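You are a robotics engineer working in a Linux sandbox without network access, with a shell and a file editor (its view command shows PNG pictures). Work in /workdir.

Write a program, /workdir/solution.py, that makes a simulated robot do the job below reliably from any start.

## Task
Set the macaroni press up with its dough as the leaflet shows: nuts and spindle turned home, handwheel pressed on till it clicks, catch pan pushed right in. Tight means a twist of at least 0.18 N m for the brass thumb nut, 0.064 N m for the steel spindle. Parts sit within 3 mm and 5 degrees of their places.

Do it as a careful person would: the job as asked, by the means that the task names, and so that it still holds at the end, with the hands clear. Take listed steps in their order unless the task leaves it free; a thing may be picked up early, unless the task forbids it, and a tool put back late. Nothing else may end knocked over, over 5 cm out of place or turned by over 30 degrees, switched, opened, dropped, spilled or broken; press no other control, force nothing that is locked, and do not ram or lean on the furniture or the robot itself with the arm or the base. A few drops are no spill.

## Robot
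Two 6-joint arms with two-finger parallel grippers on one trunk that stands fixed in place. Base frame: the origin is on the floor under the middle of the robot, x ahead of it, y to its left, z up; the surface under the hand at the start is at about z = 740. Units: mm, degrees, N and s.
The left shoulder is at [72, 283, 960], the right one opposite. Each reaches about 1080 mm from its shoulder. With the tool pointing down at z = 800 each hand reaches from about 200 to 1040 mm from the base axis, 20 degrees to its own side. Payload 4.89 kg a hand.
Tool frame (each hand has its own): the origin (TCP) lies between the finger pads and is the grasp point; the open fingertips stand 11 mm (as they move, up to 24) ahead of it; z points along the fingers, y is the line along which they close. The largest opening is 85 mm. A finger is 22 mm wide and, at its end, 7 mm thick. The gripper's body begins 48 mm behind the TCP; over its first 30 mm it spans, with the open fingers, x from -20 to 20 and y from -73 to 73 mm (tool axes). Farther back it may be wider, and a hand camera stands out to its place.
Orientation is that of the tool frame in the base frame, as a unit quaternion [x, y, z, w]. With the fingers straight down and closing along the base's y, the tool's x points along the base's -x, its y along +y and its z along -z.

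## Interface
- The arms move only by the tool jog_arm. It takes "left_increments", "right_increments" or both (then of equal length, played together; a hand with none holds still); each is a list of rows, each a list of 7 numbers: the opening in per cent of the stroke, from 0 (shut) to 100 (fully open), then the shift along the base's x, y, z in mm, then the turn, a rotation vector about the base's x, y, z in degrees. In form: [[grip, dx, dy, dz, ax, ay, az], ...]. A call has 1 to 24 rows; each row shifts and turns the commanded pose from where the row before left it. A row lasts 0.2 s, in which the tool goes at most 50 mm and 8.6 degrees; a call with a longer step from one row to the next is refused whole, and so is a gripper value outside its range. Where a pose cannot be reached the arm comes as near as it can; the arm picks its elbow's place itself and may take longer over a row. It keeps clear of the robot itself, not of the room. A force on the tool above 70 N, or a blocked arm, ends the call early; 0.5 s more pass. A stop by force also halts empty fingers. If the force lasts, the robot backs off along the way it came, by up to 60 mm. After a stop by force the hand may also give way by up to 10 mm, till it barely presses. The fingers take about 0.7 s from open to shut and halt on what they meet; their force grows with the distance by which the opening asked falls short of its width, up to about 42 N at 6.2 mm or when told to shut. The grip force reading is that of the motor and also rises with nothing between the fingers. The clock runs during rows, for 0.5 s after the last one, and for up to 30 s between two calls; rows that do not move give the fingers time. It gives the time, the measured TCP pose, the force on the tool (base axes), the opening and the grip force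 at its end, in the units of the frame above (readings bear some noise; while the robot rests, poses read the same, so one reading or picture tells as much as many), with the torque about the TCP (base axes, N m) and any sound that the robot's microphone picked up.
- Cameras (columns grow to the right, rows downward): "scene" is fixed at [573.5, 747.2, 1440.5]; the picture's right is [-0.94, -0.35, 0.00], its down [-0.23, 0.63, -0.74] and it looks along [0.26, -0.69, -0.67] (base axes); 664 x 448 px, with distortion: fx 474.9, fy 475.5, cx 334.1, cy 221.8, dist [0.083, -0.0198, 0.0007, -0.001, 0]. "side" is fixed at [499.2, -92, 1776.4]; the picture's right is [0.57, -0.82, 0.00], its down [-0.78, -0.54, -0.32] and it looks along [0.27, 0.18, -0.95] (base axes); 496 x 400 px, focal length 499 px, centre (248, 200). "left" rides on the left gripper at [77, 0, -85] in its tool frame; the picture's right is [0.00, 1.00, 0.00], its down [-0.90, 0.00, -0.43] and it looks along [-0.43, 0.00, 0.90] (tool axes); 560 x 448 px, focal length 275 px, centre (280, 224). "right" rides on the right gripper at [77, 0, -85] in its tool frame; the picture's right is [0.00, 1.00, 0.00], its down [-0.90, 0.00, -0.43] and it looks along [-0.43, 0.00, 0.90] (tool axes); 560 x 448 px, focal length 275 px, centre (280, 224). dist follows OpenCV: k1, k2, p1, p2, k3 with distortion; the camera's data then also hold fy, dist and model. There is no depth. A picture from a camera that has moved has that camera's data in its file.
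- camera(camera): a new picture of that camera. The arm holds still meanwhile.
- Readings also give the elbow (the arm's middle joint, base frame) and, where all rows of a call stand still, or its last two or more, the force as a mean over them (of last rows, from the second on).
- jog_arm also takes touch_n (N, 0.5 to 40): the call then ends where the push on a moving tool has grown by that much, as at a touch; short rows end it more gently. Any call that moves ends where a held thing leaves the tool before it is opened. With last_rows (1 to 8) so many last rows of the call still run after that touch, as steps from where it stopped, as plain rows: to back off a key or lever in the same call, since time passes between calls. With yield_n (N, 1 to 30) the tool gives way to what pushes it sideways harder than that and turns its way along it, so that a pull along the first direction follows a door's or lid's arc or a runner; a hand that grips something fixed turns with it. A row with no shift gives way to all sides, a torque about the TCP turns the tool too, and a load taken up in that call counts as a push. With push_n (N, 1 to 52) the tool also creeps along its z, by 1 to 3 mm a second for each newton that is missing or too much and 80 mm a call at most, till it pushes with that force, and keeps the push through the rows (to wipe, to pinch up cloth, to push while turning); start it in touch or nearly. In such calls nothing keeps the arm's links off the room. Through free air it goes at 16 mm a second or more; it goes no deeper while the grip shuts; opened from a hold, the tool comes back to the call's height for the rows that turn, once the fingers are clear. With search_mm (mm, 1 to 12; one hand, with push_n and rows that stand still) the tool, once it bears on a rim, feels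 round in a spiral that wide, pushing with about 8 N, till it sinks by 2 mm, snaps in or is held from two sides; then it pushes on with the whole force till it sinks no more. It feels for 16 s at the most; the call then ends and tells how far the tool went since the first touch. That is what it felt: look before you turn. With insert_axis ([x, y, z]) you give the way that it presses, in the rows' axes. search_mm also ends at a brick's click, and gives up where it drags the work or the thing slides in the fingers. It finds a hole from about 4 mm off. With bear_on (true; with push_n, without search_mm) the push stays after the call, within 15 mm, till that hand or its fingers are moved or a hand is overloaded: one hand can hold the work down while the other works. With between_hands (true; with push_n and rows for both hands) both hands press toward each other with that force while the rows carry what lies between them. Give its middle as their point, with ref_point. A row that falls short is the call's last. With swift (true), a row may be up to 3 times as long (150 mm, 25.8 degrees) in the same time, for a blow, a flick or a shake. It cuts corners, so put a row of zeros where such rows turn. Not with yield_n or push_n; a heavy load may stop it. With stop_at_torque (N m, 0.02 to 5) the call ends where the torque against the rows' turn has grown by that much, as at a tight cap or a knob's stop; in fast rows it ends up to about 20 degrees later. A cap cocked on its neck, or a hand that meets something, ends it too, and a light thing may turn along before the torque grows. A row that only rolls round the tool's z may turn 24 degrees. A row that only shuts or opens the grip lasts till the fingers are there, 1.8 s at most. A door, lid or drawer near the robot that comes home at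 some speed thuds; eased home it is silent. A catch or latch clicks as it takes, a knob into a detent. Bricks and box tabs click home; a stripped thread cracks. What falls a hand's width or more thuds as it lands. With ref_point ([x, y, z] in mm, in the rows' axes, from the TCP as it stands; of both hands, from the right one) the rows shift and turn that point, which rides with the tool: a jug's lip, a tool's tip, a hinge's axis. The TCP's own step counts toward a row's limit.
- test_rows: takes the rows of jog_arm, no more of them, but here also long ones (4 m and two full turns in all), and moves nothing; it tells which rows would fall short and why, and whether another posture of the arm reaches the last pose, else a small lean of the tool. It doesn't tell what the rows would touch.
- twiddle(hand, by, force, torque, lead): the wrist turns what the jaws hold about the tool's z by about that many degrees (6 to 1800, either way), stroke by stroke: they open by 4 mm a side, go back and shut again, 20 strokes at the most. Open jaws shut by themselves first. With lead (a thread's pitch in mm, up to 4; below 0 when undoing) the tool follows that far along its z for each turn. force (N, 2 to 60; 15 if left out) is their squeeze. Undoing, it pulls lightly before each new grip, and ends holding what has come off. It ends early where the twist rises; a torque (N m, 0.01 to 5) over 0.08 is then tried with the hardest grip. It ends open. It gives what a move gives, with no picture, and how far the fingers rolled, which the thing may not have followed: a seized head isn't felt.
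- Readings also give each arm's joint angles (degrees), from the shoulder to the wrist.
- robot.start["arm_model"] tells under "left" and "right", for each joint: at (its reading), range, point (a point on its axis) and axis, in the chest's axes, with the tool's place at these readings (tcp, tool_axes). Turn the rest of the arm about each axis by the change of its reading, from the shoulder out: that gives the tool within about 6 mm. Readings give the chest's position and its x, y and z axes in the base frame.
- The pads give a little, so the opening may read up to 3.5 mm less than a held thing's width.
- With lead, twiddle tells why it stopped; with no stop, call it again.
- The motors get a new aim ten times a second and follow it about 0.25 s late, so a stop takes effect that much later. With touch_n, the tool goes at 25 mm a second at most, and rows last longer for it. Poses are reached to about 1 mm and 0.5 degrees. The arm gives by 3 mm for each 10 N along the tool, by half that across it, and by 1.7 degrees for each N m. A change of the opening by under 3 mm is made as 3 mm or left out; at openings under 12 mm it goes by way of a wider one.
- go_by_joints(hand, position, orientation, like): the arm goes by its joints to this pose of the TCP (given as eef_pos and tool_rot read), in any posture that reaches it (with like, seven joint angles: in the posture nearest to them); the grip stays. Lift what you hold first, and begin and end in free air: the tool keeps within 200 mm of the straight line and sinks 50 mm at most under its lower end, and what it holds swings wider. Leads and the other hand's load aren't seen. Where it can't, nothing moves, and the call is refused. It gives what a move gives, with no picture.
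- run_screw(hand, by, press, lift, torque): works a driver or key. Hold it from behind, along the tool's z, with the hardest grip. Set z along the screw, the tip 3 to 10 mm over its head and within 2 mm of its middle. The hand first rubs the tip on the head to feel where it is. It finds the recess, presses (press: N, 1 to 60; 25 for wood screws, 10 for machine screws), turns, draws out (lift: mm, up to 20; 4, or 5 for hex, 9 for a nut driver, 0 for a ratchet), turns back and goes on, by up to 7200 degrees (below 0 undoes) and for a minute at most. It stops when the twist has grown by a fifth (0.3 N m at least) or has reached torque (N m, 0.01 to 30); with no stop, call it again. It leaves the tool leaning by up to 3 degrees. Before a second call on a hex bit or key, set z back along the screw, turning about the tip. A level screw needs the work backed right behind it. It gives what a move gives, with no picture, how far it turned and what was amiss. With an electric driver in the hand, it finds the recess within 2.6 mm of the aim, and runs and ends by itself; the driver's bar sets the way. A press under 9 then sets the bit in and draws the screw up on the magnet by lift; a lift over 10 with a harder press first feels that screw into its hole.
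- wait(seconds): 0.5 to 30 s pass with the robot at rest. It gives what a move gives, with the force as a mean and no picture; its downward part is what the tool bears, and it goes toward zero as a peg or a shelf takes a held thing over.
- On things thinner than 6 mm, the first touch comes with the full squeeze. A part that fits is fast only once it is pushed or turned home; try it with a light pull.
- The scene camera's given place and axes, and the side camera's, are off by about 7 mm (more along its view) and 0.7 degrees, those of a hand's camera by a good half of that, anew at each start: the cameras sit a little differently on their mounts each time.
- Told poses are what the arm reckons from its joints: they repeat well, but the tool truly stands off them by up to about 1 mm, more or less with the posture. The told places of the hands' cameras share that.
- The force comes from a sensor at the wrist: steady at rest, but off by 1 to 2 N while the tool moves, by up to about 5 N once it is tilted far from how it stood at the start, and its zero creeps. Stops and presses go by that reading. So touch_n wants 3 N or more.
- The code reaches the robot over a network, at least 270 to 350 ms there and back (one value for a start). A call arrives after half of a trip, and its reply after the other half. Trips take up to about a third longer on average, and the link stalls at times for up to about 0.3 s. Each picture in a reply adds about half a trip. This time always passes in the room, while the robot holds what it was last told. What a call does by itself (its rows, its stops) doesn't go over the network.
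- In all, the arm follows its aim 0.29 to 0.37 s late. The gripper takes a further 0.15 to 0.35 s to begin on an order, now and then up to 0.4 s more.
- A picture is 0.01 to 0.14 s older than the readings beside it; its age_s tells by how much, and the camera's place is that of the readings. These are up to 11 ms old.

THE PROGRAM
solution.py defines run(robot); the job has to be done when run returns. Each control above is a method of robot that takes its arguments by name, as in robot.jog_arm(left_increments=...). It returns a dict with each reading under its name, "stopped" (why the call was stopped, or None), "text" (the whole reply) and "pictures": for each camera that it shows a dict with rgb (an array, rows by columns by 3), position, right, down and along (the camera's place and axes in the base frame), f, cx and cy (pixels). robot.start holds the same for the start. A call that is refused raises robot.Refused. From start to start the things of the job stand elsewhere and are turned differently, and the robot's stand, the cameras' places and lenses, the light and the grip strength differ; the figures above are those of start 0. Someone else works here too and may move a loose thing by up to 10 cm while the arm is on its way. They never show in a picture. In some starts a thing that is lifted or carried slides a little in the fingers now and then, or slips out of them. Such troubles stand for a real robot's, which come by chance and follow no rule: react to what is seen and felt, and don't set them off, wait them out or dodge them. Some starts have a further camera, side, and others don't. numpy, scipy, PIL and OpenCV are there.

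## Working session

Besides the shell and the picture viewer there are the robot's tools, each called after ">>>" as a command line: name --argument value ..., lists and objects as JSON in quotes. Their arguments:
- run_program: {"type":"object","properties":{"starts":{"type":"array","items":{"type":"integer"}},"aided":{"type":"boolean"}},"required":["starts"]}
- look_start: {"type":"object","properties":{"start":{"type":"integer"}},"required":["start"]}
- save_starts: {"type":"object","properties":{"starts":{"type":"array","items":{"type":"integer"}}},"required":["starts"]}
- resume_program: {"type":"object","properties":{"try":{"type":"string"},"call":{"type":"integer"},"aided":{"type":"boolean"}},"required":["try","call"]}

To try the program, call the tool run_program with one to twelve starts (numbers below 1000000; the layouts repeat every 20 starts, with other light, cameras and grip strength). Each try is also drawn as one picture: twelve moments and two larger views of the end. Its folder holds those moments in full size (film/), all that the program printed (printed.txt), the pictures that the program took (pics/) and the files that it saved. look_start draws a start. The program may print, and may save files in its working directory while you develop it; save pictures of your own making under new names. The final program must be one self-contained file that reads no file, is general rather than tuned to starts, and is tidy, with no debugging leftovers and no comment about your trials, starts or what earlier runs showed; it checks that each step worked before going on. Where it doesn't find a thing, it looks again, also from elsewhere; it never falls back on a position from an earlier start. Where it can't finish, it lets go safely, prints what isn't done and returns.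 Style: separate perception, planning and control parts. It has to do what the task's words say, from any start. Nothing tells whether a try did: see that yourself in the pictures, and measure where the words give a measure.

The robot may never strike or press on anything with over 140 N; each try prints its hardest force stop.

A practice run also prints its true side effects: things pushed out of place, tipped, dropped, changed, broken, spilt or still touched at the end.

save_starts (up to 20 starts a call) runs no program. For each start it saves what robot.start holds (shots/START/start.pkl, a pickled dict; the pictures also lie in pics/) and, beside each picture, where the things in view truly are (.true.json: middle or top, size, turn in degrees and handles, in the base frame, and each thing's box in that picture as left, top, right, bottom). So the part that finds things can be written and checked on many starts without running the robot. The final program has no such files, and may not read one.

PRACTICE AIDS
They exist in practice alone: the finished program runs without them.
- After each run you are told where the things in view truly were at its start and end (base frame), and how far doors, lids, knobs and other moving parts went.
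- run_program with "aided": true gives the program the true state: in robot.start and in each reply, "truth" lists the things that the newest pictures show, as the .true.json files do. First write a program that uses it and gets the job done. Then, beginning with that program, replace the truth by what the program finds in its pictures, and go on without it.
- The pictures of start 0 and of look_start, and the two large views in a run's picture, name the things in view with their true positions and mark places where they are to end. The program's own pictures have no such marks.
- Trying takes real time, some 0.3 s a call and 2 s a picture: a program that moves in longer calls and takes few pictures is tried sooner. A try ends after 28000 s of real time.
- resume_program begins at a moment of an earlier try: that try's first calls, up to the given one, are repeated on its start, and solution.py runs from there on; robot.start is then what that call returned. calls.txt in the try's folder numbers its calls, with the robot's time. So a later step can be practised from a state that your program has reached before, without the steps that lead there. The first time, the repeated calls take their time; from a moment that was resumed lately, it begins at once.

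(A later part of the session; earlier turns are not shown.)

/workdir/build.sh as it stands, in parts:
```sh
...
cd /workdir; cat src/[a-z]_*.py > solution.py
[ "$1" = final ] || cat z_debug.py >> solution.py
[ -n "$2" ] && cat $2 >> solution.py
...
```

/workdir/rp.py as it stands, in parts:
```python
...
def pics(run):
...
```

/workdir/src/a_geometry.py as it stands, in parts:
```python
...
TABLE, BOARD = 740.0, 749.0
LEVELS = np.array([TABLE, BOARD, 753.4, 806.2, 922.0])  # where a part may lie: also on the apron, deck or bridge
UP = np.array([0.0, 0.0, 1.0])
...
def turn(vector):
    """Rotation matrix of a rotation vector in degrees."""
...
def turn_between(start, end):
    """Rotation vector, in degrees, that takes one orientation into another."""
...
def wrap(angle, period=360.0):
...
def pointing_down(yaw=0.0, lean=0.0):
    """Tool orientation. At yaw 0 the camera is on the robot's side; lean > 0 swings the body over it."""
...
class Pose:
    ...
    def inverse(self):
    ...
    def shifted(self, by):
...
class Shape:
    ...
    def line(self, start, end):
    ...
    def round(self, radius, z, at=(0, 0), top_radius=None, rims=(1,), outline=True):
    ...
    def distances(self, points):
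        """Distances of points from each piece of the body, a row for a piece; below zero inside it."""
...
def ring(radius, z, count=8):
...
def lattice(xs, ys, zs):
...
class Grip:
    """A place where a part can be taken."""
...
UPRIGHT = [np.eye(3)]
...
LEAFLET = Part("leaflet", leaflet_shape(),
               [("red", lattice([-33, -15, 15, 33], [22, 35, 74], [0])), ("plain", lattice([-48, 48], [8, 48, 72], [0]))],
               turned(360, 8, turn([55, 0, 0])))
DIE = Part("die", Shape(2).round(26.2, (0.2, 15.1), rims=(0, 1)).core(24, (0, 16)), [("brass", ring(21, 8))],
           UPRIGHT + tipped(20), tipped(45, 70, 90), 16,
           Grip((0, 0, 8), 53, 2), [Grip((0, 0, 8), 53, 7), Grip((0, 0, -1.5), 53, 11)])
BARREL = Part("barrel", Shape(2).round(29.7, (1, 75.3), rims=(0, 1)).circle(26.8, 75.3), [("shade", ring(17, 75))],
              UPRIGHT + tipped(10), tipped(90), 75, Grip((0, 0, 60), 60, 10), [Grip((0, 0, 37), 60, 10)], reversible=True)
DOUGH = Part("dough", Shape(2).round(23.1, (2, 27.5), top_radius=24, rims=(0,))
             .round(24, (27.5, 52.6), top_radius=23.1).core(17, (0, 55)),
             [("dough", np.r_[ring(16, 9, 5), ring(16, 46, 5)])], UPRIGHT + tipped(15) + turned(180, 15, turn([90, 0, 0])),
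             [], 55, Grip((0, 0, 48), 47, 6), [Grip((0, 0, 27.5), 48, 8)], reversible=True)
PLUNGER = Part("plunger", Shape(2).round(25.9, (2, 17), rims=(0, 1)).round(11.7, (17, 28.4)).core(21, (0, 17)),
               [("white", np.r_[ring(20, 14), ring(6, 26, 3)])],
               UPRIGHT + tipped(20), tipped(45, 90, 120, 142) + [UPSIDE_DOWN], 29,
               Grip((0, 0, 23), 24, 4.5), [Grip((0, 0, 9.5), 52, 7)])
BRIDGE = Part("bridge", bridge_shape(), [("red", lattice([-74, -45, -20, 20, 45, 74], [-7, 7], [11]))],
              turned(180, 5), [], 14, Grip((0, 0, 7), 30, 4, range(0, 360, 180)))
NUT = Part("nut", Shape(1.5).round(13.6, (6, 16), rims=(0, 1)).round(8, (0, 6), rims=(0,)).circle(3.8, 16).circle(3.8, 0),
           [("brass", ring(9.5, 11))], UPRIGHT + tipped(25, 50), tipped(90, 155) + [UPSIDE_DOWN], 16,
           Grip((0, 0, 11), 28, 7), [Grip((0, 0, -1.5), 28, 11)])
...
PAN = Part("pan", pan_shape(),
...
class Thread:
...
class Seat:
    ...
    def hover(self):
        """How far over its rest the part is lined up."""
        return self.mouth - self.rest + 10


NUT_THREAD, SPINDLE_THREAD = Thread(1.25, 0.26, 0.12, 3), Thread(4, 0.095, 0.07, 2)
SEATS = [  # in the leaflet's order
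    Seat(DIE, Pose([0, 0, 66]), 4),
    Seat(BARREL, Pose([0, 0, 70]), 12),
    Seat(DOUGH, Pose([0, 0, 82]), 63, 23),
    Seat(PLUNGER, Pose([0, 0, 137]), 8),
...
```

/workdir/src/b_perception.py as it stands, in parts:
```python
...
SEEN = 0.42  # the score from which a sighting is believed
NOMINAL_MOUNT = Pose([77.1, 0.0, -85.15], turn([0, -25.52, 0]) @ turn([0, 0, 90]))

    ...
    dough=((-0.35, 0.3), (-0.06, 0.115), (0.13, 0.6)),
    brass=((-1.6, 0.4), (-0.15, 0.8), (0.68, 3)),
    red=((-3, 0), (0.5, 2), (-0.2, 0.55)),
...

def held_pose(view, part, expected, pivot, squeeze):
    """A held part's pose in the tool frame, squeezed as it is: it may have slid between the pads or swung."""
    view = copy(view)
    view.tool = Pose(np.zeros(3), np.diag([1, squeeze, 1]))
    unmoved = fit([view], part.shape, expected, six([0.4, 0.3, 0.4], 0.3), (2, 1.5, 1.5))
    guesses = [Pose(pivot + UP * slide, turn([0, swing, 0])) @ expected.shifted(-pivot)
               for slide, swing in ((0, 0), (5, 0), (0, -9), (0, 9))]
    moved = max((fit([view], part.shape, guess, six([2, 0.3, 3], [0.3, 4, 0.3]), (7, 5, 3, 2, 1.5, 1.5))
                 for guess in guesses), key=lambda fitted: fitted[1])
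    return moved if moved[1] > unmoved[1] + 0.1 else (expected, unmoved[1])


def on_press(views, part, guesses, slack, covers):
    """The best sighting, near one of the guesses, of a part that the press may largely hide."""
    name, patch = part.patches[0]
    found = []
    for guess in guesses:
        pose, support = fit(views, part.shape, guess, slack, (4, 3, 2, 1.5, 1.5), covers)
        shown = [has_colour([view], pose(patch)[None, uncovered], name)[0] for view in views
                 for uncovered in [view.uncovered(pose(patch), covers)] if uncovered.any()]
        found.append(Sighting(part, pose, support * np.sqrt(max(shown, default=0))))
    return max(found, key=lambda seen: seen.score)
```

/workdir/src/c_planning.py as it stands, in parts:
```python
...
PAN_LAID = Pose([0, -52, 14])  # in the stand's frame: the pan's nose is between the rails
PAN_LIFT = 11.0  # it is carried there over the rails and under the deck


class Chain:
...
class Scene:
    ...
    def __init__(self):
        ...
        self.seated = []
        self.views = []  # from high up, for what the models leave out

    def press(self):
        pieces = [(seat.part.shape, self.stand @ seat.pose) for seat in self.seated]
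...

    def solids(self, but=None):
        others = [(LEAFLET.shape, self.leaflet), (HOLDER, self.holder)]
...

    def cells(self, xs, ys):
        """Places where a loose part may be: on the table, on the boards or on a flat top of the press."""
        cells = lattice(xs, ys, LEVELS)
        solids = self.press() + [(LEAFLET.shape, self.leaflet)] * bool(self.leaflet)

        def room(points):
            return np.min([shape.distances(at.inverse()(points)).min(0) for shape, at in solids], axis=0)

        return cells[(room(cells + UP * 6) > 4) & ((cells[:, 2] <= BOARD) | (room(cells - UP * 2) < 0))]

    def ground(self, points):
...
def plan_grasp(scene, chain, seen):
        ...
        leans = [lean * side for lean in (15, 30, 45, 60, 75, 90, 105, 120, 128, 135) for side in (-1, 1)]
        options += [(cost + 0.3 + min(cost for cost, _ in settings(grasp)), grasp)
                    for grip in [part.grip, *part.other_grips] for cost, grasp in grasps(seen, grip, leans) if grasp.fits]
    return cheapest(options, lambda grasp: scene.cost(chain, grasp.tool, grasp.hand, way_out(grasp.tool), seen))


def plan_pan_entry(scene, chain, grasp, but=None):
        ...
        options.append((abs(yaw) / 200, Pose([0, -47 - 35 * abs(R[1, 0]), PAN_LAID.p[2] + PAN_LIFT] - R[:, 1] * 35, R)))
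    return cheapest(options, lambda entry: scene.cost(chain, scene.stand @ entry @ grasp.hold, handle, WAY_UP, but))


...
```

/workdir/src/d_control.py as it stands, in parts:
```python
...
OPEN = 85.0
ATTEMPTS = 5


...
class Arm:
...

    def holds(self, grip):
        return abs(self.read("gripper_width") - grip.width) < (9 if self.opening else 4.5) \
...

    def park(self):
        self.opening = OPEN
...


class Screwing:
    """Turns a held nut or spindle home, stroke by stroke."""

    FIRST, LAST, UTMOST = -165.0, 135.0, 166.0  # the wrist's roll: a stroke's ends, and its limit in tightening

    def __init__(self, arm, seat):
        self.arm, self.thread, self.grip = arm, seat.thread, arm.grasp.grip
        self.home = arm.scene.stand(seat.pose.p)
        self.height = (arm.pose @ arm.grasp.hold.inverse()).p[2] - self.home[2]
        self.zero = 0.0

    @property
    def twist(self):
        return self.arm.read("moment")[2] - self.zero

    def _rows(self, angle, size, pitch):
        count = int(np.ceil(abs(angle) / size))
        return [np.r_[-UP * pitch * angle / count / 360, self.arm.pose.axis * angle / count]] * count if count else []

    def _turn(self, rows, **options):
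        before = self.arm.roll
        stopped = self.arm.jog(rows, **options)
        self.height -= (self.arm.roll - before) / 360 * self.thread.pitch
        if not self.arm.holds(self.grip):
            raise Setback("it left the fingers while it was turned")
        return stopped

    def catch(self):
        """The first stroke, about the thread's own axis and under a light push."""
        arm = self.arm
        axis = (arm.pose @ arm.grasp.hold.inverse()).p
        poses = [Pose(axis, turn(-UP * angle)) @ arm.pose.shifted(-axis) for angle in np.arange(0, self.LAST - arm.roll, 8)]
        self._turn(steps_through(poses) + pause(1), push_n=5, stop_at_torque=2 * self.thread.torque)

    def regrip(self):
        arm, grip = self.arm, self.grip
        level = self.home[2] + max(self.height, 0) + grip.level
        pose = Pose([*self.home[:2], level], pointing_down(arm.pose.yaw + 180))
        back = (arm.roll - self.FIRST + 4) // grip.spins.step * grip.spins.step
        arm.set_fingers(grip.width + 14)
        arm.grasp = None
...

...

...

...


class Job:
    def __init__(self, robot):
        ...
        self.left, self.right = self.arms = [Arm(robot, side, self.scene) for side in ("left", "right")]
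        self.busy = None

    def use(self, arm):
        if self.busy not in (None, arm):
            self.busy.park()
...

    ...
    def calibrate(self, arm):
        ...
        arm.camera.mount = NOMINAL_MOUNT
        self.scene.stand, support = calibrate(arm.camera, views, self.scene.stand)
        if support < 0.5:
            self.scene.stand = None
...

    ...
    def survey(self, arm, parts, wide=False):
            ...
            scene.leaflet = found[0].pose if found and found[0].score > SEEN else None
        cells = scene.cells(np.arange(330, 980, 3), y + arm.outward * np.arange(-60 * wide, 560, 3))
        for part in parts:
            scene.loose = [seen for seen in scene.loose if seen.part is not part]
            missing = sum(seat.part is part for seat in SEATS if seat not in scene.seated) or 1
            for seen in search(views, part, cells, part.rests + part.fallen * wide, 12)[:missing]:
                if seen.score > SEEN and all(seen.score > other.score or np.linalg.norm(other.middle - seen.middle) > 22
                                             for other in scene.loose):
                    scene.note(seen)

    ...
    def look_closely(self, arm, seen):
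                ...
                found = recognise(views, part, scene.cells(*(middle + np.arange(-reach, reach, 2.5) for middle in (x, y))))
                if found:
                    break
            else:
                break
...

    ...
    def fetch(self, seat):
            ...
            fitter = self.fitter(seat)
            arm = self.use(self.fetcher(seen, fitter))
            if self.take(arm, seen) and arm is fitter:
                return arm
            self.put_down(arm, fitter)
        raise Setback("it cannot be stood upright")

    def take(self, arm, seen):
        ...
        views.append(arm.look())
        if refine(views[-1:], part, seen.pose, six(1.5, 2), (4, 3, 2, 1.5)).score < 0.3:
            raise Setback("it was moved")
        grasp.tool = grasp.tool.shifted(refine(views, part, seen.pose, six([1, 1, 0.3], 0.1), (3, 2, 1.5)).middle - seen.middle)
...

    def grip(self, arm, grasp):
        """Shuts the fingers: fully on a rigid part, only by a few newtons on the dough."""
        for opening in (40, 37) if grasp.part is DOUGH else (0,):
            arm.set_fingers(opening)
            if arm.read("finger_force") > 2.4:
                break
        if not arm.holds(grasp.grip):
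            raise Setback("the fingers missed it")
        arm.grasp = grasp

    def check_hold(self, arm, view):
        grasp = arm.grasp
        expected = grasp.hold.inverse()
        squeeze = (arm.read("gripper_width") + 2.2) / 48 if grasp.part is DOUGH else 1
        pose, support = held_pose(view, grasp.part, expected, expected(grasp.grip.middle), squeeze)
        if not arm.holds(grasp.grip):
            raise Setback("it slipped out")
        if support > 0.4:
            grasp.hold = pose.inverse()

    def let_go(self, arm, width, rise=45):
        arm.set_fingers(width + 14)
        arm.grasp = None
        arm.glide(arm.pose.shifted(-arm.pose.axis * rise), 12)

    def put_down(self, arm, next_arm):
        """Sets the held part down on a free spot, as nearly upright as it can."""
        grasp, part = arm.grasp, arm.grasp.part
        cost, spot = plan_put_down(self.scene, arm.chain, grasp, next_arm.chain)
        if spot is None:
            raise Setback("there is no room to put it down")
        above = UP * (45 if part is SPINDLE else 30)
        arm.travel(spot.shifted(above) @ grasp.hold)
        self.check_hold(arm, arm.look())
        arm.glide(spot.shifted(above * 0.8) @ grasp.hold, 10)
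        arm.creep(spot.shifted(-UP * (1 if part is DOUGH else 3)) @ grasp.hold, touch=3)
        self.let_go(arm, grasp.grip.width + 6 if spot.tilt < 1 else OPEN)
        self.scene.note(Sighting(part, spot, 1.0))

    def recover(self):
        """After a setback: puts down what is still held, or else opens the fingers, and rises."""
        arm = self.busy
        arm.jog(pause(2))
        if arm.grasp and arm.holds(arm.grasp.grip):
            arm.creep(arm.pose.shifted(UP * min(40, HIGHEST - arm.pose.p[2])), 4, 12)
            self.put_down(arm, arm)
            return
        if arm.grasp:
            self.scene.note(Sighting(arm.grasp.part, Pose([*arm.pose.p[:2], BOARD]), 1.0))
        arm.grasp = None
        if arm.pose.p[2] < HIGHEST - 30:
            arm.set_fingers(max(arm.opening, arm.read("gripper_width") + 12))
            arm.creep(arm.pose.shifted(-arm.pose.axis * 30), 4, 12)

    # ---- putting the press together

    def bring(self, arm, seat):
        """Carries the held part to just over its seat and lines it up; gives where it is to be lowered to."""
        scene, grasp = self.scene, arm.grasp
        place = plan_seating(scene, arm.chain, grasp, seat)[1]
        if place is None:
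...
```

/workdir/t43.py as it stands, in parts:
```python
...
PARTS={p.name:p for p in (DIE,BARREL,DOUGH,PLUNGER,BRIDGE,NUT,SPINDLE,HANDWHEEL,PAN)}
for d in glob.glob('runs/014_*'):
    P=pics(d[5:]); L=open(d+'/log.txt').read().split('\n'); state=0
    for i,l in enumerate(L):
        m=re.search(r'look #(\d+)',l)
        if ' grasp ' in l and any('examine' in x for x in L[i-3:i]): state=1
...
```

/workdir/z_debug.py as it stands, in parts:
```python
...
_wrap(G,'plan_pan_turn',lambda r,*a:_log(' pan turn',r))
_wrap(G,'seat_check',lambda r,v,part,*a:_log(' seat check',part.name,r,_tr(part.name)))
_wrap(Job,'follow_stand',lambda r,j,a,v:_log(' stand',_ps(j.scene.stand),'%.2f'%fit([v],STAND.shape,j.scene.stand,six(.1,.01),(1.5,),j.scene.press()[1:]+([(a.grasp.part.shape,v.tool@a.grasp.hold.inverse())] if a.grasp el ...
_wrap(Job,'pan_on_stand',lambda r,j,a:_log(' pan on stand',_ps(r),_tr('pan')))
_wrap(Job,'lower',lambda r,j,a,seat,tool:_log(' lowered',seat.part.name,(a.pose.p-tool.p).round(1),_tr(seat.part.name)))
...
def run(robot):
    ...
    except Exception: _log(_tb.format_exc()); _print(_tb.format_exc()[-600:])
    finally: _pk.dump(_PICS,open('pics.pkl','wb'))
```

```bash
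cd /workdir && rm -rf src_v2 && cp -r src src_v2 && python - <<'EOF'
def edit(p,pairs):
    s=open(p).read()
    for a,b in pairs:
        assert s.count(a)==1,(p,s.count(a),a[:70])
        s=s.replace(a,b)
    open(p,'w').write(s)
def between(p,start,end,new):
    s=open(p).read(); a=s.index(start); b=s.index(end,a) if end else len(s)
    open(p,'w').write(s[:a]+new+s[b:])

edit('src/a_geometry.py',[
('Grip((0, 0, 48), 47, 6), [Grip((0, 0, 27.5), 48, 8)]','Grip((0, 0, 41), 47, 8), [Grip((0, 0, 27.5), 48, 8)]'),
('Thread(4, 0.095, 0.07, 2)','Thread(4, 0.11, 0.07, 1.5)'),
('Seat(DOUGH, Pose([0, 0, 82]), 63, 23)','Seat(DOUGH, Pose([0, 0, 82]), 63, 34)'),
('''        return self.mouth - self.rest + 10
''','''        return self.mouth - self.rest + 10

    @property
    def leeway(self):
        """How far over its rest a part may stop that has gone in."""
        return max(2.2, (self.mouth - self.rest) / 3)
''')])

P='src/b_perception.py'
edit(P,[('''    brass=((''','''    shaded_dough=((-1.1, 0.3), (0, 0.3), (0.25, 0.7)),
    brass=((''')])
between(P,'def held_pose',None,'''def held_pose(view, part, expected, pivot, squeeze):
    """A held part's pose in the tool frame, squeezed as it is: it may have slid between the pads or swung."""
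    view = copy(view)
    view.tool = Pose(np.zeros(3), np.diag([1, squeeze, 1]))

    def best_fit(moves, slack, reaches):
        guesses = [Pose(pivot + UP * slide, turn([0, swing, 0])) @ expected.shifted(-pivot) for slide, swing in moves]
        return max((fit([view], part.shape, guess, slack, reaches) for guess in guesses), key=lambda fitted: fitted[1])

    unmoved = expected, best_fit([(0, 0)], six([0.4, 0.3, 0.4], 0.3), (2, 1.5, 1.5))[1]
    slid = best_fit([(2, 0), (6, 0), (10, 0)], six([0.4, 0.3, 3], 0.3), (4, 3, 2, 1.5, 1.5))
    swung = best_fit([(0, 0), (5, 0), (0, -9), (0, 9)], six([2, 0.3, 3], [0.3, 4, 0.3]), (7, 5, 3, 2, 1.5, 1.5))
    return max(((0, unmoved), (0.1, slid), (0.22, swung)), key=lambda case: case[1][1] - case[0])[1]


def on_press(views, part, guesses, slack, covers):
    """The best sighting near one of the guesses of a part that the press may largely hide; None if there is none."""
    name, patch = part.patches[0]
    found = []
    for guess in guesses:
        pose, support = fit(views, part.shape, guess, slack, (4, 3, 2, 1.5, 1.5), covers)
        patches = [(view, pose(patch)[view.uncovered(pose(patch), covers)]) for view in views]
        colour = max((has_colour([view], points[None], name)[0] for view, points in patches if len(points)), default=0)
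        found.append(Sighting(part, pose, support * (1 if part is BARREL else np.sqrt(colour))))
    return max((seen for seen in found if seen.score > SEEN), key=lambda seen: seen.score, default=None)


def height_over_seat(view, seat, stand, covers):
    """How high a part stands over its seat; None if it is not in line with it."""
    home = stand @ seat.pose
    if seat.part is DOUGH:
        return 0 if has_colour([view], home(ring(10, DOUGH.height))[None], "shaded_dough")[0] > 0.6 else None
    guesses = [home @ Pose(UP * height, R) for height in np.arange(0, seat.mouth + 3, 4)
               for R in (SPINDLE.rests if seat.part is SPINDLE else UPRIGHT)]
    seen = on_press([view], seat.part, guesses, six([1, 1, 3], [3, 3, 6]), covers)
    if seen and np.linalg.norm((seen.pose.p - home.p)[:2]) < 4:
        return seen.pose.p[2] - home.p[2]
    return None


def pan_between_rails(views, stand, covers):
    """The pan's pose in the stand's frame; None if it does not lie in its track."""
    guesses = [stand @ PAN_HOME.pose.shifted([0, -way, 0]) for way in range(0, 72, 6)]
    seen = on_press(views, PAN, guesses, six([2, 4, 1], [1, 1, 3]), covers)
    pose = seen and stand.inverse() @ seen.pose
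    return pose if seen and abs(pose.p[0]) < 4 and abs(pose.yaw) < 7 and pose.tilt < 6 else None
''')

P='src/c_planning.py'
edit(P,[
('''        self.views = []  # from high up, for what the models leave out
''','''        self.views = []  # from high up, for what the models leave out
        self.dents = []  # the directions in which the dough has given way
'''),
('''    def solids(self, but=None):''','''    def settle(self, seat):
        """Enters a part as seated, in place of the guesses at where it may lie."""
        self.loose = [seen for seen in self.loose if seen.part is not seat.part or seen.score < GUESSED]
        self.seated.append(seat)

    def dented(self, tool):
        """How often the dough has given way along the line on which a tool closes."""
        return sum((dent @ tool.R[:, 1]) ** 2 for dent in self.dents)

    def solids(self, but=None):'''),
('''    def cells(self, xs, ys):
        """Places where a loose part may be: on the table, on the boards or on a flat top of the press."""
        cells = lattice(xs, ys, LEVELS)
        solids = self.press() + [(LEAFLET.shape, self.leaflet)] * bool(self.leaflet)

        def room(points):
            return np.min([shape.distances(at.inverse()(points)).min(0) for shape, at in solids], axis=0)

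        return cells[(room(cells + UP * 6) > 4) & ((cells[:, 2] <= BOARD) | (room(cells - UP * 2) < 0))]
''','''    def room(self, points):
        """Distances of points from the press and the leaflet."""
        solids = self.press() + [(LEAFLET.shape, self.leaflet)] * bool(self.leaflet)
        return np.min([shape.distances(at.inverse()(points)).min(0) for shape, at in solids], axis=0)

    def cells(self, xs, ys):
        """Places where a loose part may be: on the table, on the boards or on a flat top of the press."""
        cells = lattice(xs, ys, LEVELS)
        return cells[(self.room(cells + UP * 6) > 4) & ((cells[:, 2] <= BOARD) | (self.room(cells - UP * 2) < 0))]

    def admits(self, seen):
        """Whether a sighting can be that of a loose part."""
        return seen is not None and seen.score > SEEN and self.room(seen.middle[None])[0] > 0
'''),
('''    return cheapest(options, lambda grasp: scene.cost(chain, grasp.tool, grasp.hand, way_out(grasp.tool), seen))
''','''    return cheapest(options, lambda grasp: scene.cost(chain, grasp.tool, grasp.hand, way_out(grasp.tool), seen)
                    + 0.8 * (part is DOUGH) * scene.dented(grasp.tool))
'''),
('''        options += [(cost + 0.3 + min(cost for cost, _ in settings(grasp)), grasp)
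                    for grip in [part.grip, *part.other_grips] for''','''        grips = [*part.other_grips] + [part.grip] * (part is not DOUGH)
        options += [(cost + 0.3 + min(cost for cost, _ in settings(grasp)), grasp)
                    for grip in grips for'''),
('''    return cheapest(options, lambda entry: scene.cost(chain, scene.stand @ entry @ grasp.hold, handle, WAY_UP, but))
''','''
    def dear(entry):
        tool = scene.stand @ entry @ grasp.hold
        return scene.cost(chain, tool, handle, WAY_UP, but) if chain.posture(tool.shifted(UP * PAN_HOVER)) else np.inf

    return cheapest(options, dear)
'''),
('''PAN_LIFT = 11.0  # it is carried there over the rails and under the deck
''','''PAN_LIFT = 11.0  # it is carried there over the rails and under the deck
PAN_HOVER = 60.0  # and comes straight down before the deck from this much higher
'''),
])
edit('src/b_perception.py',[('''NOMINAL_MOUNT = Pose''','''GUESSED = 1.0  # the score of a place where a part was let go or lost: it is looked for there first
NOMINAL_MOUNT = Pose''')])

P='src/d_control.py'
edit(P,[('ATTEMPTS = 5\n','PINCH = 43.8  # the opening at which the fingers hold the dough with some 2 N, well under what dents it\nATTEMPTS = 8\n')])
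between(P,'    def holds(self, grip):','    def park(self):','''    def grip_force(self):
        """The middle one of three readings at rest."""
        forces = []
        for _ in range(3):
            self.jog(pause(1))
            forces.append(self.read("finger_force"))
        return np.median(forces)

    def loaded(self):
        """Whether anything is between the fingers, be they shut or only drawn up to the dough."""
        if self.opening:
            return self.read("finger_force") > 1 or self.grip_force() > 0.35
        return self.read("gripper_width") > 8

    def holds(self, grip):
        return self.loaded() and (self.opening > 0 or abs(self.read("gripper_width") - grip.width) < 4.5)

''')
between(P,'class Screwing:','class Job:','''class Screwing:
    """Turns a held nut or spindle home, stroke by stroke."""

    FIRST, LAST, UTMOST = -165.0, 135.0, 166.0  # the wrist's roll: a stroke's ends, and its limit in tightening

    def __init__(self, arm, seat):
        self.arm, self.thread, self.grip = arm, seat.thread, arm.grasp.grip
        self.home = arm.scene.stand(seat.pose.p)
        self.height = (arm.pose @ arm.grasp.hold.inverse()).p[2] - self.home[2]
        self.zero = 0.0

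    @property
    def twist(self):
        return self.arm.read("moment")[2] - self.zero

    def _rows(self, angle, size, pitch):
        count = int(np.ceil(abs(angle) / size))
        return [np.r_[-UP * pitch * angle / count / 360, self.arm.pose.axis * angle / count]] * count if count else []

    def _turn(self, rows, **options):
        before = self.arm.roll
        stopped = self.arm.jog(rows, **options)
        self.height -= (self.arm.roll - before) / 360 * self.thread.pitch
        if not self.arm.holds(self.grip):
            raise Setback("it left the fingers while it was turned")
        return stopped

    def catch(self):
        """The first stroke, about the thread's own axis and under a light push; the part has to sink with it."""
        arm, start, height = self.arm, self.arm.pose, self.height
        axis = (start @ arm.grasp.hold.inverse()).p
        poses = [Pose(axis, turn(-UP * angle)) @ start.shifted(-axis) for angle in np.arange(0, self.LAST - arm.roll, 8)]
        self._turn(steps_through(poses) + pause(1), push_n=5, stop_at_torque=2 * self.thread.torque)
        if start.p[2] - arm.pose.p[2] < 0.7 * (height - self.height) - 0.8:
            raise Setback("the thread does not catch")

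    def regrip(self):
        arm, grip = self.arm, self.grip
        pose = Pose(self.home + UP * (max(self.height, 0) + grip.level), pointing_down(arm.pose.yaw + 180))
        back = (arm.roll - self.FIRST + 4) // grip.spins.step * grip.spins.step
        arm.set_fingers(grip.width + 14)
        count = int(np.ceil(back / 23))
        arm.move(eased_steps(arm.pose, pose, 10) + [np.r_[0, 0, 0, UP * back / max(count, 1)]] * count + pause(2))
        self.zero = arm.read("moment")[2]
        arm.set_fingers(0)

    def stroke(self):
        """Turns on, briskly while home is still far; tells whether the twist has risen."""
        pitch, angle = self.thread.pitch, self.LAST - self.arm.roll
        brisk = np.clip((self.height - 1.2) / pitch * 360, 0, angle)
        return self._turn(self._rows(brisk, 20, pitch) + self._rows(angle - brisk, 6, pitch), stop_at_torque=self.thread.snug)

    def tighten(self):
        """Turns on in small steps until the twist that stays at rest is high enough."""
        for _ in range(24):
            if self.arm.roll > self.UTMOST:
                break
            self._turn(self._rows(self.thread.step, self.thread.step, self.thread.pitch) + pause(2))
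            if self.twist >= self.thread.torque:
                return True
        return False

    def drive(self):
        for _ in range(int(max(self.height, 0) / self.thread.pitch * 1.2) + 6):
            self.regrip()
            if self.stroke() and self.tighten():
                if self.height > 4:
                    raise Setback("it is jammed short of home")
                return
        raise Setback("it does not get tight")


''')
edit(P,[
('''        self.busy = None

''','''        self.busy = self.left  # the arm that is over the table
        self.fitters = {}  # for each seat whose part has been taken, the arm that puts it in

'''),
('if self.busy not in (None, arm):','if self.busy is not arm:'),
('''        self.scene.stand, support = calibrate(arm.camera, views, self.scene.stand)
''','''        self.scene.stand, support = calibrate(arm.camera, views, self.stand_in(views[1]) or self.scene.stand)
'''),
('''        cells = scene.cells(np.arange(330, 980, 3), y + arm.outward * np.arange(-60 * wide, 560, 3))
        for part in parts:
            scene.loose = [seen for seen in scene.loose if seen.part is not part]
''','''        cells = scene.cells(np.arange(330, 980, 3), y + arm.outward * np.arange(-60 * wide, 560, 3))
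        for part in parts:
            scene.loose = [seen for seen in scene.loose if seen.part is not part or (seen.middle[1] - y) * arm.outward < 0]
'''),
('''                if seen.score > SEEN and all(seen.score > other.score or np.linalg.norm(other.middle - seen.middle) > 22
                                             for other in scene.loose):''','''                if scene.admits(seen) and all(seen.score > other.score or np.linalg.norm(other.middle - seen.middle) > 22
                                              for other in scene.loose):'''),
('''                if found:
                    break
''','''                if scene.admits(found):
                    break
'''),
('''            arm = self.use(self.fetcher(seen, fitter))
            if self.take(arm, seen) and arm is fitter:
                return arm
''','''            arm = self.use(self.fetcher(seen, fitter))
            if self.take(arm, seen) and arm is fitter:
                self.fitters[seat], arm.sounds = arm, ""
                return arm
'''),
('''        if refine(views[-1:], part, seen.pose, six(1.5, 2), (4, 3, 2, 1.5)).score < 0.3:
''','''        if fit(views[-1:], part.shape, seen.pose, six(1.5, 2), (4, 3, 2, 1.5))[1] < 0.35:
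'''),
])
between(P,'    def grip(self, arm, grasp):','    def check_hold(','''    def grip(self, arm, grasp):
        if grasp.part is DOUGH:
            self.pinch(arm)
        else:
            arm.set_fingers(0)
        if not arm.holds(grasp.grip):
            raise Setback("the fingers missed it")
        arm.grasp = grasp

    def pinch(self, arm):
        """Draws the fingers up to the dough. Where it gives way too easily, it is later taken across that line."""
        arm.opening = PINCH - 1.5 * self.scene.dented(arm.pose)
        arm.jog(pause(1))
        if 0.35 < arm.grip_force() < 1.3:
            self.scene.dents.append(arm.pose.R[:, 1])
            raise Setback("it gives way in the fingers")

''')
between(P,'    def let_go(',None,'''    def let_go(self, arm, width, rise=45):
        arm.grasp = None
        arm.set_fingers(width + 14)
        arm.glide(arm.pose.shifted(-arm.pose.axis * rise), 12)

    def put_down(self, arm, next_arm):
        """Sets the held part down on a free spot, as nearly upright as it can."""
        grasp, part = arm.grasp, arm.grasp.part
        spot = plan_put_down(self.scene, arm.chain, grasp, next_arm.chain)[1]
        if spot is None:
            raise Setback("there is no room to put it down")
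        above = UP * (45 if part is SPINDLE else 30)
        arm.travel(spot.shifted(above) @ grasp.hold)
        self.check_hold(arm, arm.look())
        arm.glide(spot.shifted(above * 0.8) @ grasp.hold, 10)
        arm.creep(spot.shifted(-UP * (1 if part is DOUGH else 3)) @ grasp.hold, touch=3)
        self.scene.note(Sighting(part, spot, GUESSED))
        if part is DOUGH:
            self.scene.dents.clear()
        self.let_go(arm, grasp.grip.width + 6 if spot.tilt < 1 else OPEN)

    def free_hand(self, in_place):
        """Puts down what is still held (in place: on whatever is under it), opens the fingers and rises."""
        arm = self.busy
        arm.jog(pause(2))
        if arm.grasp and arm.loaded():
            if not in_place:
                arm.creep(arm.pose.shifted(UP * min(40, HIGHEST - arm.pose.p[2])), 4, 12)
                self.put_down(arm, arm)
                return
            arm.creep(Pose([*arm.pose.p[:2], TABLE], arm.pose.R), 4, 3)
        if arm.grasp:
            self.scene.note(Sighting(arm.grasp.part, Pose([*arm.pose.p[:2], BOARD]), GUESSED))
        arm.grasp = None
        if arm.pose.p[2] < HIGHEST - 30:
            arm.set_fingers(max(arm.opening, arm.read("gripper_width") + 12))
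            arm.creep(arm.pose.shifted(-arm.pose.axis * 30), 4, 12)

    # ---- putting the press together

    def bring(self, arm, seat):
        """Carries the held part to just over its seat and lines it up; gives where it is to be lowered to."""
        scene, grasp = self.scene, arm.grasp
        place = plan_seating(scene, arm.chain, grasp, seat)[1]
        if place is None:
            raise Setback("its place is out of reach")
        for height in sorted({max(seat.hover, OVER_POSTS - place.p[2]), seat.hover}, reverse=True):
            over = arm.chain.within_reach(scene.stand @ place.shifted(UP * height) @ grasp.hold)
            if np.linalg.norm((arm.pose.p - over.p)[:2]) < 60 and np.linalg.norm(turn_between(arm.pose.R, over.R)) < 20:
                arm.glide(over, 15)
            else:
                arm.travel(over)
            view = arm.look()
            self.check_hold(arm, view)
            self.follow_stand(arm, view)
        arm.glide(scene.stand @ place.shifted(UP * (seat.hover - 2)) @ grasp.hold, 10)
        return scene.stand @ place @ grasp.hold

    def lower(self, arm, seat, tool):
        """Lowers the held part until it bears, feeling round if it stands on a rim; tells whether it went in."""
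        if seat.part is DOUGH:
            arm.creep(tool, touch=3)
        else:
            arm.creep(tool.shifted(-UP * (3 if seat.thread else 1)))
            if arm.pose.p[2] - tool.p[2] > seat.leeway:
                arm.jog(pause(3), push_n=10, search_mm=4, insert_axis=[0, 0, -1])
        if not arm.holds(arm.grasp.grip):
            raise Setback("it slipped out")
        return arm.pose.p[2] - tool.p[2] < seat.leeway

    def take_in_place(self, arm, seat, height):
        """Takes hold of a part that stands in line over its seat; gives where it is to be lowered to."""
        scene = self.scene
        grasp = next(grasps(Sighting(seat.part, scene.stand @ seat.pose, GUESSED), seat.part.grip, [0]))[1]
        place = plan_seating(scene, arm.chain, grasp, seat)[1]
        if place is None:
            raise Setback("its place is out of reach")
        tool = scene.stand @ place @ grasp.hold
        arm.opening = grasp.opening
        arm.travel(tool.shifted(UP * (height - seat.rest + 25)))
        if arm.creep(tool.shifted(UP * (height - seat.rest))) > 3.5:
            raise Setback("the fingers met something")
        self.grip(arm, grasp)
        return tool

    def fasten(self, arm, seat, caught):
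        """Screws or presses the lowered part home, if it is one that needs it, and lets go of it."""
        width = arm.grasp.grip.width
        if seat.thread:
            screwing = Screwing(arm, seat)
            if not caught:
                screwing.catch()
            arm.grasp = None
            screwing.drive()
        if seat.part is HANDWHEEL:
            for force in (18, 27, 36, 45):
                if "snap" not in arm.sounds:
                    arm.jog(pause(6), push_n=force)
            if "snap" not in arm.sounds:
                raise Setback("it does not click")
        self.let_go(arm, width, 25)

    def height_over(self, seat):
        """Looks how high a part stands over its seat; None if it is not there."""
        scene, arm = self.scene, self.use(self.fitters[seat])
        view = self.view_from(arm, scene.stand(seat.pose.p) + UP * (seat.part.height + 45), wrap(arm.pose.yaw + 180))
        self.follow_stand(arm, view)
        return height_over_seat(view, seat, scene.stand, scene.press())

    def put_in(self, seat):
        """Puts a part in, going on from where an earlier attempt has left it."""
        height = self.height_over(seat) if seat in self.fitters else None
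        if height is None:
            arm = self.fetch(seat)
            if not any(self.lower(arm, seat, self.bring(arm, seat)) for _ in range(3)):
                raise Setback("it does not go in")
            self.fasten(arm, seat, caught=False)
        elif height > SEATED or seat.thread or seat.part is HANDWHEEL:
            arm = self.fitters[seat]
            tool = self.take_in_place(arm, seat, height)
            if height > seat.rest + seat.leeway and not self.lower(arm, seat, tool):
                raise Setback("it does not go in")
            self.fasten(arm, seat, caught=height < seat.rest - 2)
        height = self.height_over(seat)
        if height is None:
            self.scene.note(Sighting(seat.part, self.scene.stand @ seat.pose, GUESSED))
        if height is None or height > SEATED:
            raise Setback("it does not sit in its place")
        self.scene.settle(seat)

    def pan_pose(self):
        """Looks where the pan lies between the rails, in the stand's frame; None if it does not."""
        scene, arm = self.scene, self.use(self.fitters[PAN_HOME])
        inward = scene.stand.R[:, 1]
        yaw = np.degrees(np.arctan2(inward[1], inward[0]))
        views = [self.view_from(arm, scene.stand.p - inward * 60 + UP * 260, wrap(yaw + side)) for side in (-30, 30)]
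        self.follow_stand(arm, views[-1])
        return pan_between_rails(views, scene.stand, scene.press())

    def lay_pan(self):
        """Leads the pan's nose under the deck and sets it down between the rails, unless it is there; gives its pose."""
        laid = self.pan_pose() if PAN_HOME in self.fitters else None
        if laid:
            return laid
        scene, arm = self.scene, self.fetch(PAN_HOME)
        grasp = arm.grasp
        entry = plan_pan_entry(scene, arm.chain, grasp)[1]
        if entry is None:
            raise Setback("its place is out of reach")
        arm.travel(arm.chain.within_reach(scene.stand @ entry.shifted(UP * (PAN_HOVER + 40)) @ grasp.hold))
        view = arm.look()
        self.check_hold(arm, view)
        self.follow_stand(arm, view)
        arm.glide(scene.stand @ entry.shifted(UP * PAN_HOVER) @ grasp.hold, 10)
        for pose in (entry, PAN_LAID.shifted(UP * PAN_LIFT)):
            if arm.creep(scene.stand @ pose @ grasp.hold, 3) > 4:
                raise Setback("it meets the press")
        arm.creep(scene.stand @ PAN_LAID.shifted(-UP * 2) @ grasp.hold, 1.5, 4)
        arm.grasp = None
        arm.set_fingers(grasp.opening)
        arm.glide(arm.pose.shifted(UP * 40), 10)
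        laid = self.pan_pose()
        if not laid:
            scene.note(Sighting(PAN, scene.stand @ PAN_LAID, GUESSED))
            raise Setback("it does not lie between the rails")
        return laid

    def push_pan(self):
        scene = self.scene
        way = 10 - self.lay_pan().p[1]
        plans = [(*plan_pan_push(scene, arm.chain, way), arm) for arm in self.arms]
        cost, home, arm = min(plans, key=lambda plan: plan[0] + 0.1 * (plan[2] is not self.busy))
        if cost > 12:
            raise Setback("there is no room to push it")
        inward = scene.stand.R[:, 1]
        self.fitters[PAN_HOME] = self.use(arm)
        arm.set_fingers(0)
        arm.travel(home.shifted(UP * 35 - inward * way))
        if arm.creep(home.shifted(-inward * way), 3) > 3:
            raise Setback("the fingers met something")
        if arm.creep(home.shifted(inward * 5), 2, 6) > 7.5:
            arm.creep(home.shifted(inward * 5), 1, 12)
        arm.glide(arm.pose.shifted(-inward * 15), 8)
        arm.glide(arm.pose.shifted(UP * 50), 12)
        pose = self.pan_pose()
        if not pose or pose.p[1] < -1.5:
            raise Setback("it is not right in")
        scene.settle(PAN_HOME)

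    # ---- the whole job

    def get_to_know(self, arm, parts):
        self.use(arm)
        if not self.scene.stand:
            self.find_stand(arm)
        self.calibrate(arm)
        self.survey(arm, parts)

    def tried(self, name, step, *arguments):
        """Tells whether a step went through; prints the trouble if it did not."""
        try:
            step(*arguments)
        except (Setback, self.robot.Refused) as trouble:
            print(f"{name}: {trouble}")
            return False
        return True

    def attempt(self, name, step, *arguments):
        """Repeats a step until it goes through, each time with an empty hand and now and then a fresh look round."""
        for count in range(1, ATTEMPTS + 1):
            if self.tried(name, step, *arguments):
                print(f"{name}: done")
                return
            if not any(self.tried(name, self.free_hand, in_place) for in_place in (False, False, True)):
                break
            if count % 2 == 0 and self.scene.stand:
                self.tried(name, self.survey, self.busy, list(dict.fromkeys(seat.part for seat in self.undone())))
        raise Setback(f"{name}: given up")

    def undone(self):
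        return [seat for seat in [*SEATS, PAN_HOME] if seat not in self.scene.seated]

    def assemble(self):
        self.attempt("right side", self.get_to_know, self.right, [BRIDGE, NUT, SPINDLE, HANDWHEEL])
        self.attempt("left side", self.get_to_know, self.left, [DIE, BARREL, DOUGH, PLUNGER, PAN])
        self.attempt("pan found", self.locate, PAN)
        pan_turn = plan_pan_turn(self.scene, self.fitter(PAN_HOME).chain, self.known(PAN))
        for count, seat in enumerate(SEATS):
            if count == pan_turn:
                self.attempt("pan laid ready", self.lay_pan)
            self.attempt(seat.part.name, self.put_in, seat)
        self.attempt("pan", self.push_pan)


def run(robot):
    job = Job(robot)
    if not job.tried("press", job.assemble):
        print("Not in place:", ", ".join(seat.part.name for seat in job.undone()))
    job.tried("hands clear", job.busy.park)
''')
edit(P,[('ATTEMPTS = 8\n','SEATED = 4.5  # a part that a picture shows no higher than this over its seat has gone in\nATTEMPTS = 8\n')])
edit('z_debug.py',[
("_wrap(G,'seat_check',lambda r,v,part,*a:_log(' seat check',part.name,r,_tr(part.name)))","_wrap(G,'height_over_seat',lambda r,v,seat,*a:_log(' seat check',seat.part.name,r,_tr(seat.part.name)))\n_wrap(G,'on_press',lambda r,v,part,*a:_log(' on press',part.name,r and f'{r.score:.2f} {_ps(r.pose)}'))"),
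("_wrap(Job,'pan_on_stand',lambda r,j,a:","_wrap(Job,'pan_pose',lambda r,j:"),
("    finally: _pk.dump","    finally: _log('END'); _pk.dump")])
EOF
./build.sh && python -m pyflakes solution.py 2>/dev/null | head
cat > t44.py <<'EOF'
from rp import *
import re
PARTS={p.name:p for p in (DIE,BARREL,DOUGH,PLUNGER,BRIDGE,NUT,SPINDLE,HANDWHEEL,PAN)}
n=0
for d in sorted(glob.glob('runs/014_*')):
    P=pics(d[5:]); L=open(d+'/log.txt').read().split('\n')
    for i,l in enumerate(L):
        m=re.search(r'look #(\d+)',l)
        if m: k=int(m[1])
        if re.match(r' *[\d.]+ +held ',l):
            p=P[k]; v=view(p); part=PARTS[p['held'][0]]; e=Pose(*p['held'][1:]).inverse()
            pose,s=held_pose(v,part,e,e(part.grip.middle),(p['w']+2.2)/48 if part is DOUGH else 1); n+=1
            if pose is not e or '[0. 0. 0. 0. 0. 0.]' not in l: print(d[-2:],part.name,f'{s:.2f}',(gap(e,pose)*[1,1,1,57,57,57]).round(1),(v.tool@pose)([0,0,part.height/2]).round(1),'|',re.sub(' +',' ',l.split(part.name)[1])[:5],l[l.rindex('[('):])
        if 'seat check' in l:
            p=P[k]; sc=Scene(); sc.stand=Pose(*p['stand']); m=p['seated']; r=[]
            for j in (m,m+1):
                if j<9: sc.seated=SEATS[:j]; h=height_over_seat(view(p),SEATS[j],sc.stand,sc.press()); r.append(None if h is None else round(float(h),1))
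            if r[0] is None or r[0]>2 or r[1:] not in ([],[None]): print('   seat',d[-2:],SEATS[m].part.name,r)
print(n)
EOF
python t44.py
```

```text
built 1799
   seat 40 die [2.3, None]
40 plunger 0.71 [0. 0. 0. 0. 0. 0.] [722.3  14.2 961.7] |  0.86 [(722, 14, 962, 106, 1)]
   seat 40 nut [2.2, None]
40 spindle 0.48 [0. 0. 0. 0. 0. 0.] [721.3  13.8 990.5] |  0.61 [(720, 14, 990, 68, 1)]
   seat 42 die [2.4, None]
   seat 44 die [2.6, None]
44 dough 0.62 [0. 0. 0. 0. 0. 0.] [585.6 426.6 797.8] |  0.74 [(586, 427, 797, 99, 179)]
44 handwheel 0.55 [0. 0. 0. 0. 0. 0.] [ 670.6   42.7 1016. ] |  0.72 [(672, 43, 1015, -164, 1)]
44 pan 0.56 [0. 0. 0. 0. 0. 0.] [588.4  52.4 884.1] |  0.76 [(571, 55, 883, -97, 1)]
48 pan 0.60 [0. 0. 0. 0. 0. 0.] [644.1 445.6 780.1] |  0.78 [(662, 445, 779, 90, 0)]
48 pan 0.81 [ 0.1  0.1 -2.1 -0.   0.1  0.2] [705.2 471.9 782.1] |  0.81 [(722, 480, 781, 120, 0)]
48 pan 0.79 [ 0.4  0.  -1.5  0.   0.2  0.2] [704.6 471.  781.3] |  0.80 [(721, 479, 780, 120, 0)]
49 dough 0.63 [-1.   1.   0.9  0.1  0.1 -0.1] [496.1 474.7 797.1] |  0.73 [(497, 473, 797, 70, 1)]
49 plunger 0.71 [0. 0. 0. 0. 0. 0.] [659.2  25.9 961.1] |  0.84 [(660, 25, 962, -135, 0)]
49 handwheel 0.61 [0. 0. 0. 0. 0. 0.] [ 660.7   25.4 1016.6] |  0.73 [(660, 25, 1016, 130, 1)]
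49 pan 0.54 [0. 0. 0. 0. 0. 0.] [579.1  25.7 885.7] |  0.66 [(562, 25, 885, -90, 0)]
94
```

```bash
cd /workdir && python - <<'EOF'
exec(open('/dev/stdin').read()) if 0 else None
open('ed.py','w').write('''def edit(p,pairs):
    s=open(p).read()
    for a,b in pairs:
        assert s.count(a)==1,(p,s.count(a),a[:70])
        s=s.replace(a,b)
    open(p,'w').write(s)
def between(p,start,end,new):
    s=open(p).read(); a=s.index(start); b=s.index(end,a) if end else len(s)
    open(p,'w').write(s[:a]+new+s[b:])
A,B,C,D='src/a_geometry.py','src/b_perception.py','src/c_planning.py','src/d_control.py'
''')
from ed import *
edit(D,[('''        return pan_between_rails(views, scene.stand, scene.press())
''','''        pose = pan_between_rails(views, scene.stand, scene.press())
        if pose:
            scene.loose = [seen for seen in scene.loose if seen.part is not PAN]
        return pose
''')])
EOF
./build.sh
```

```text
built 1802
```

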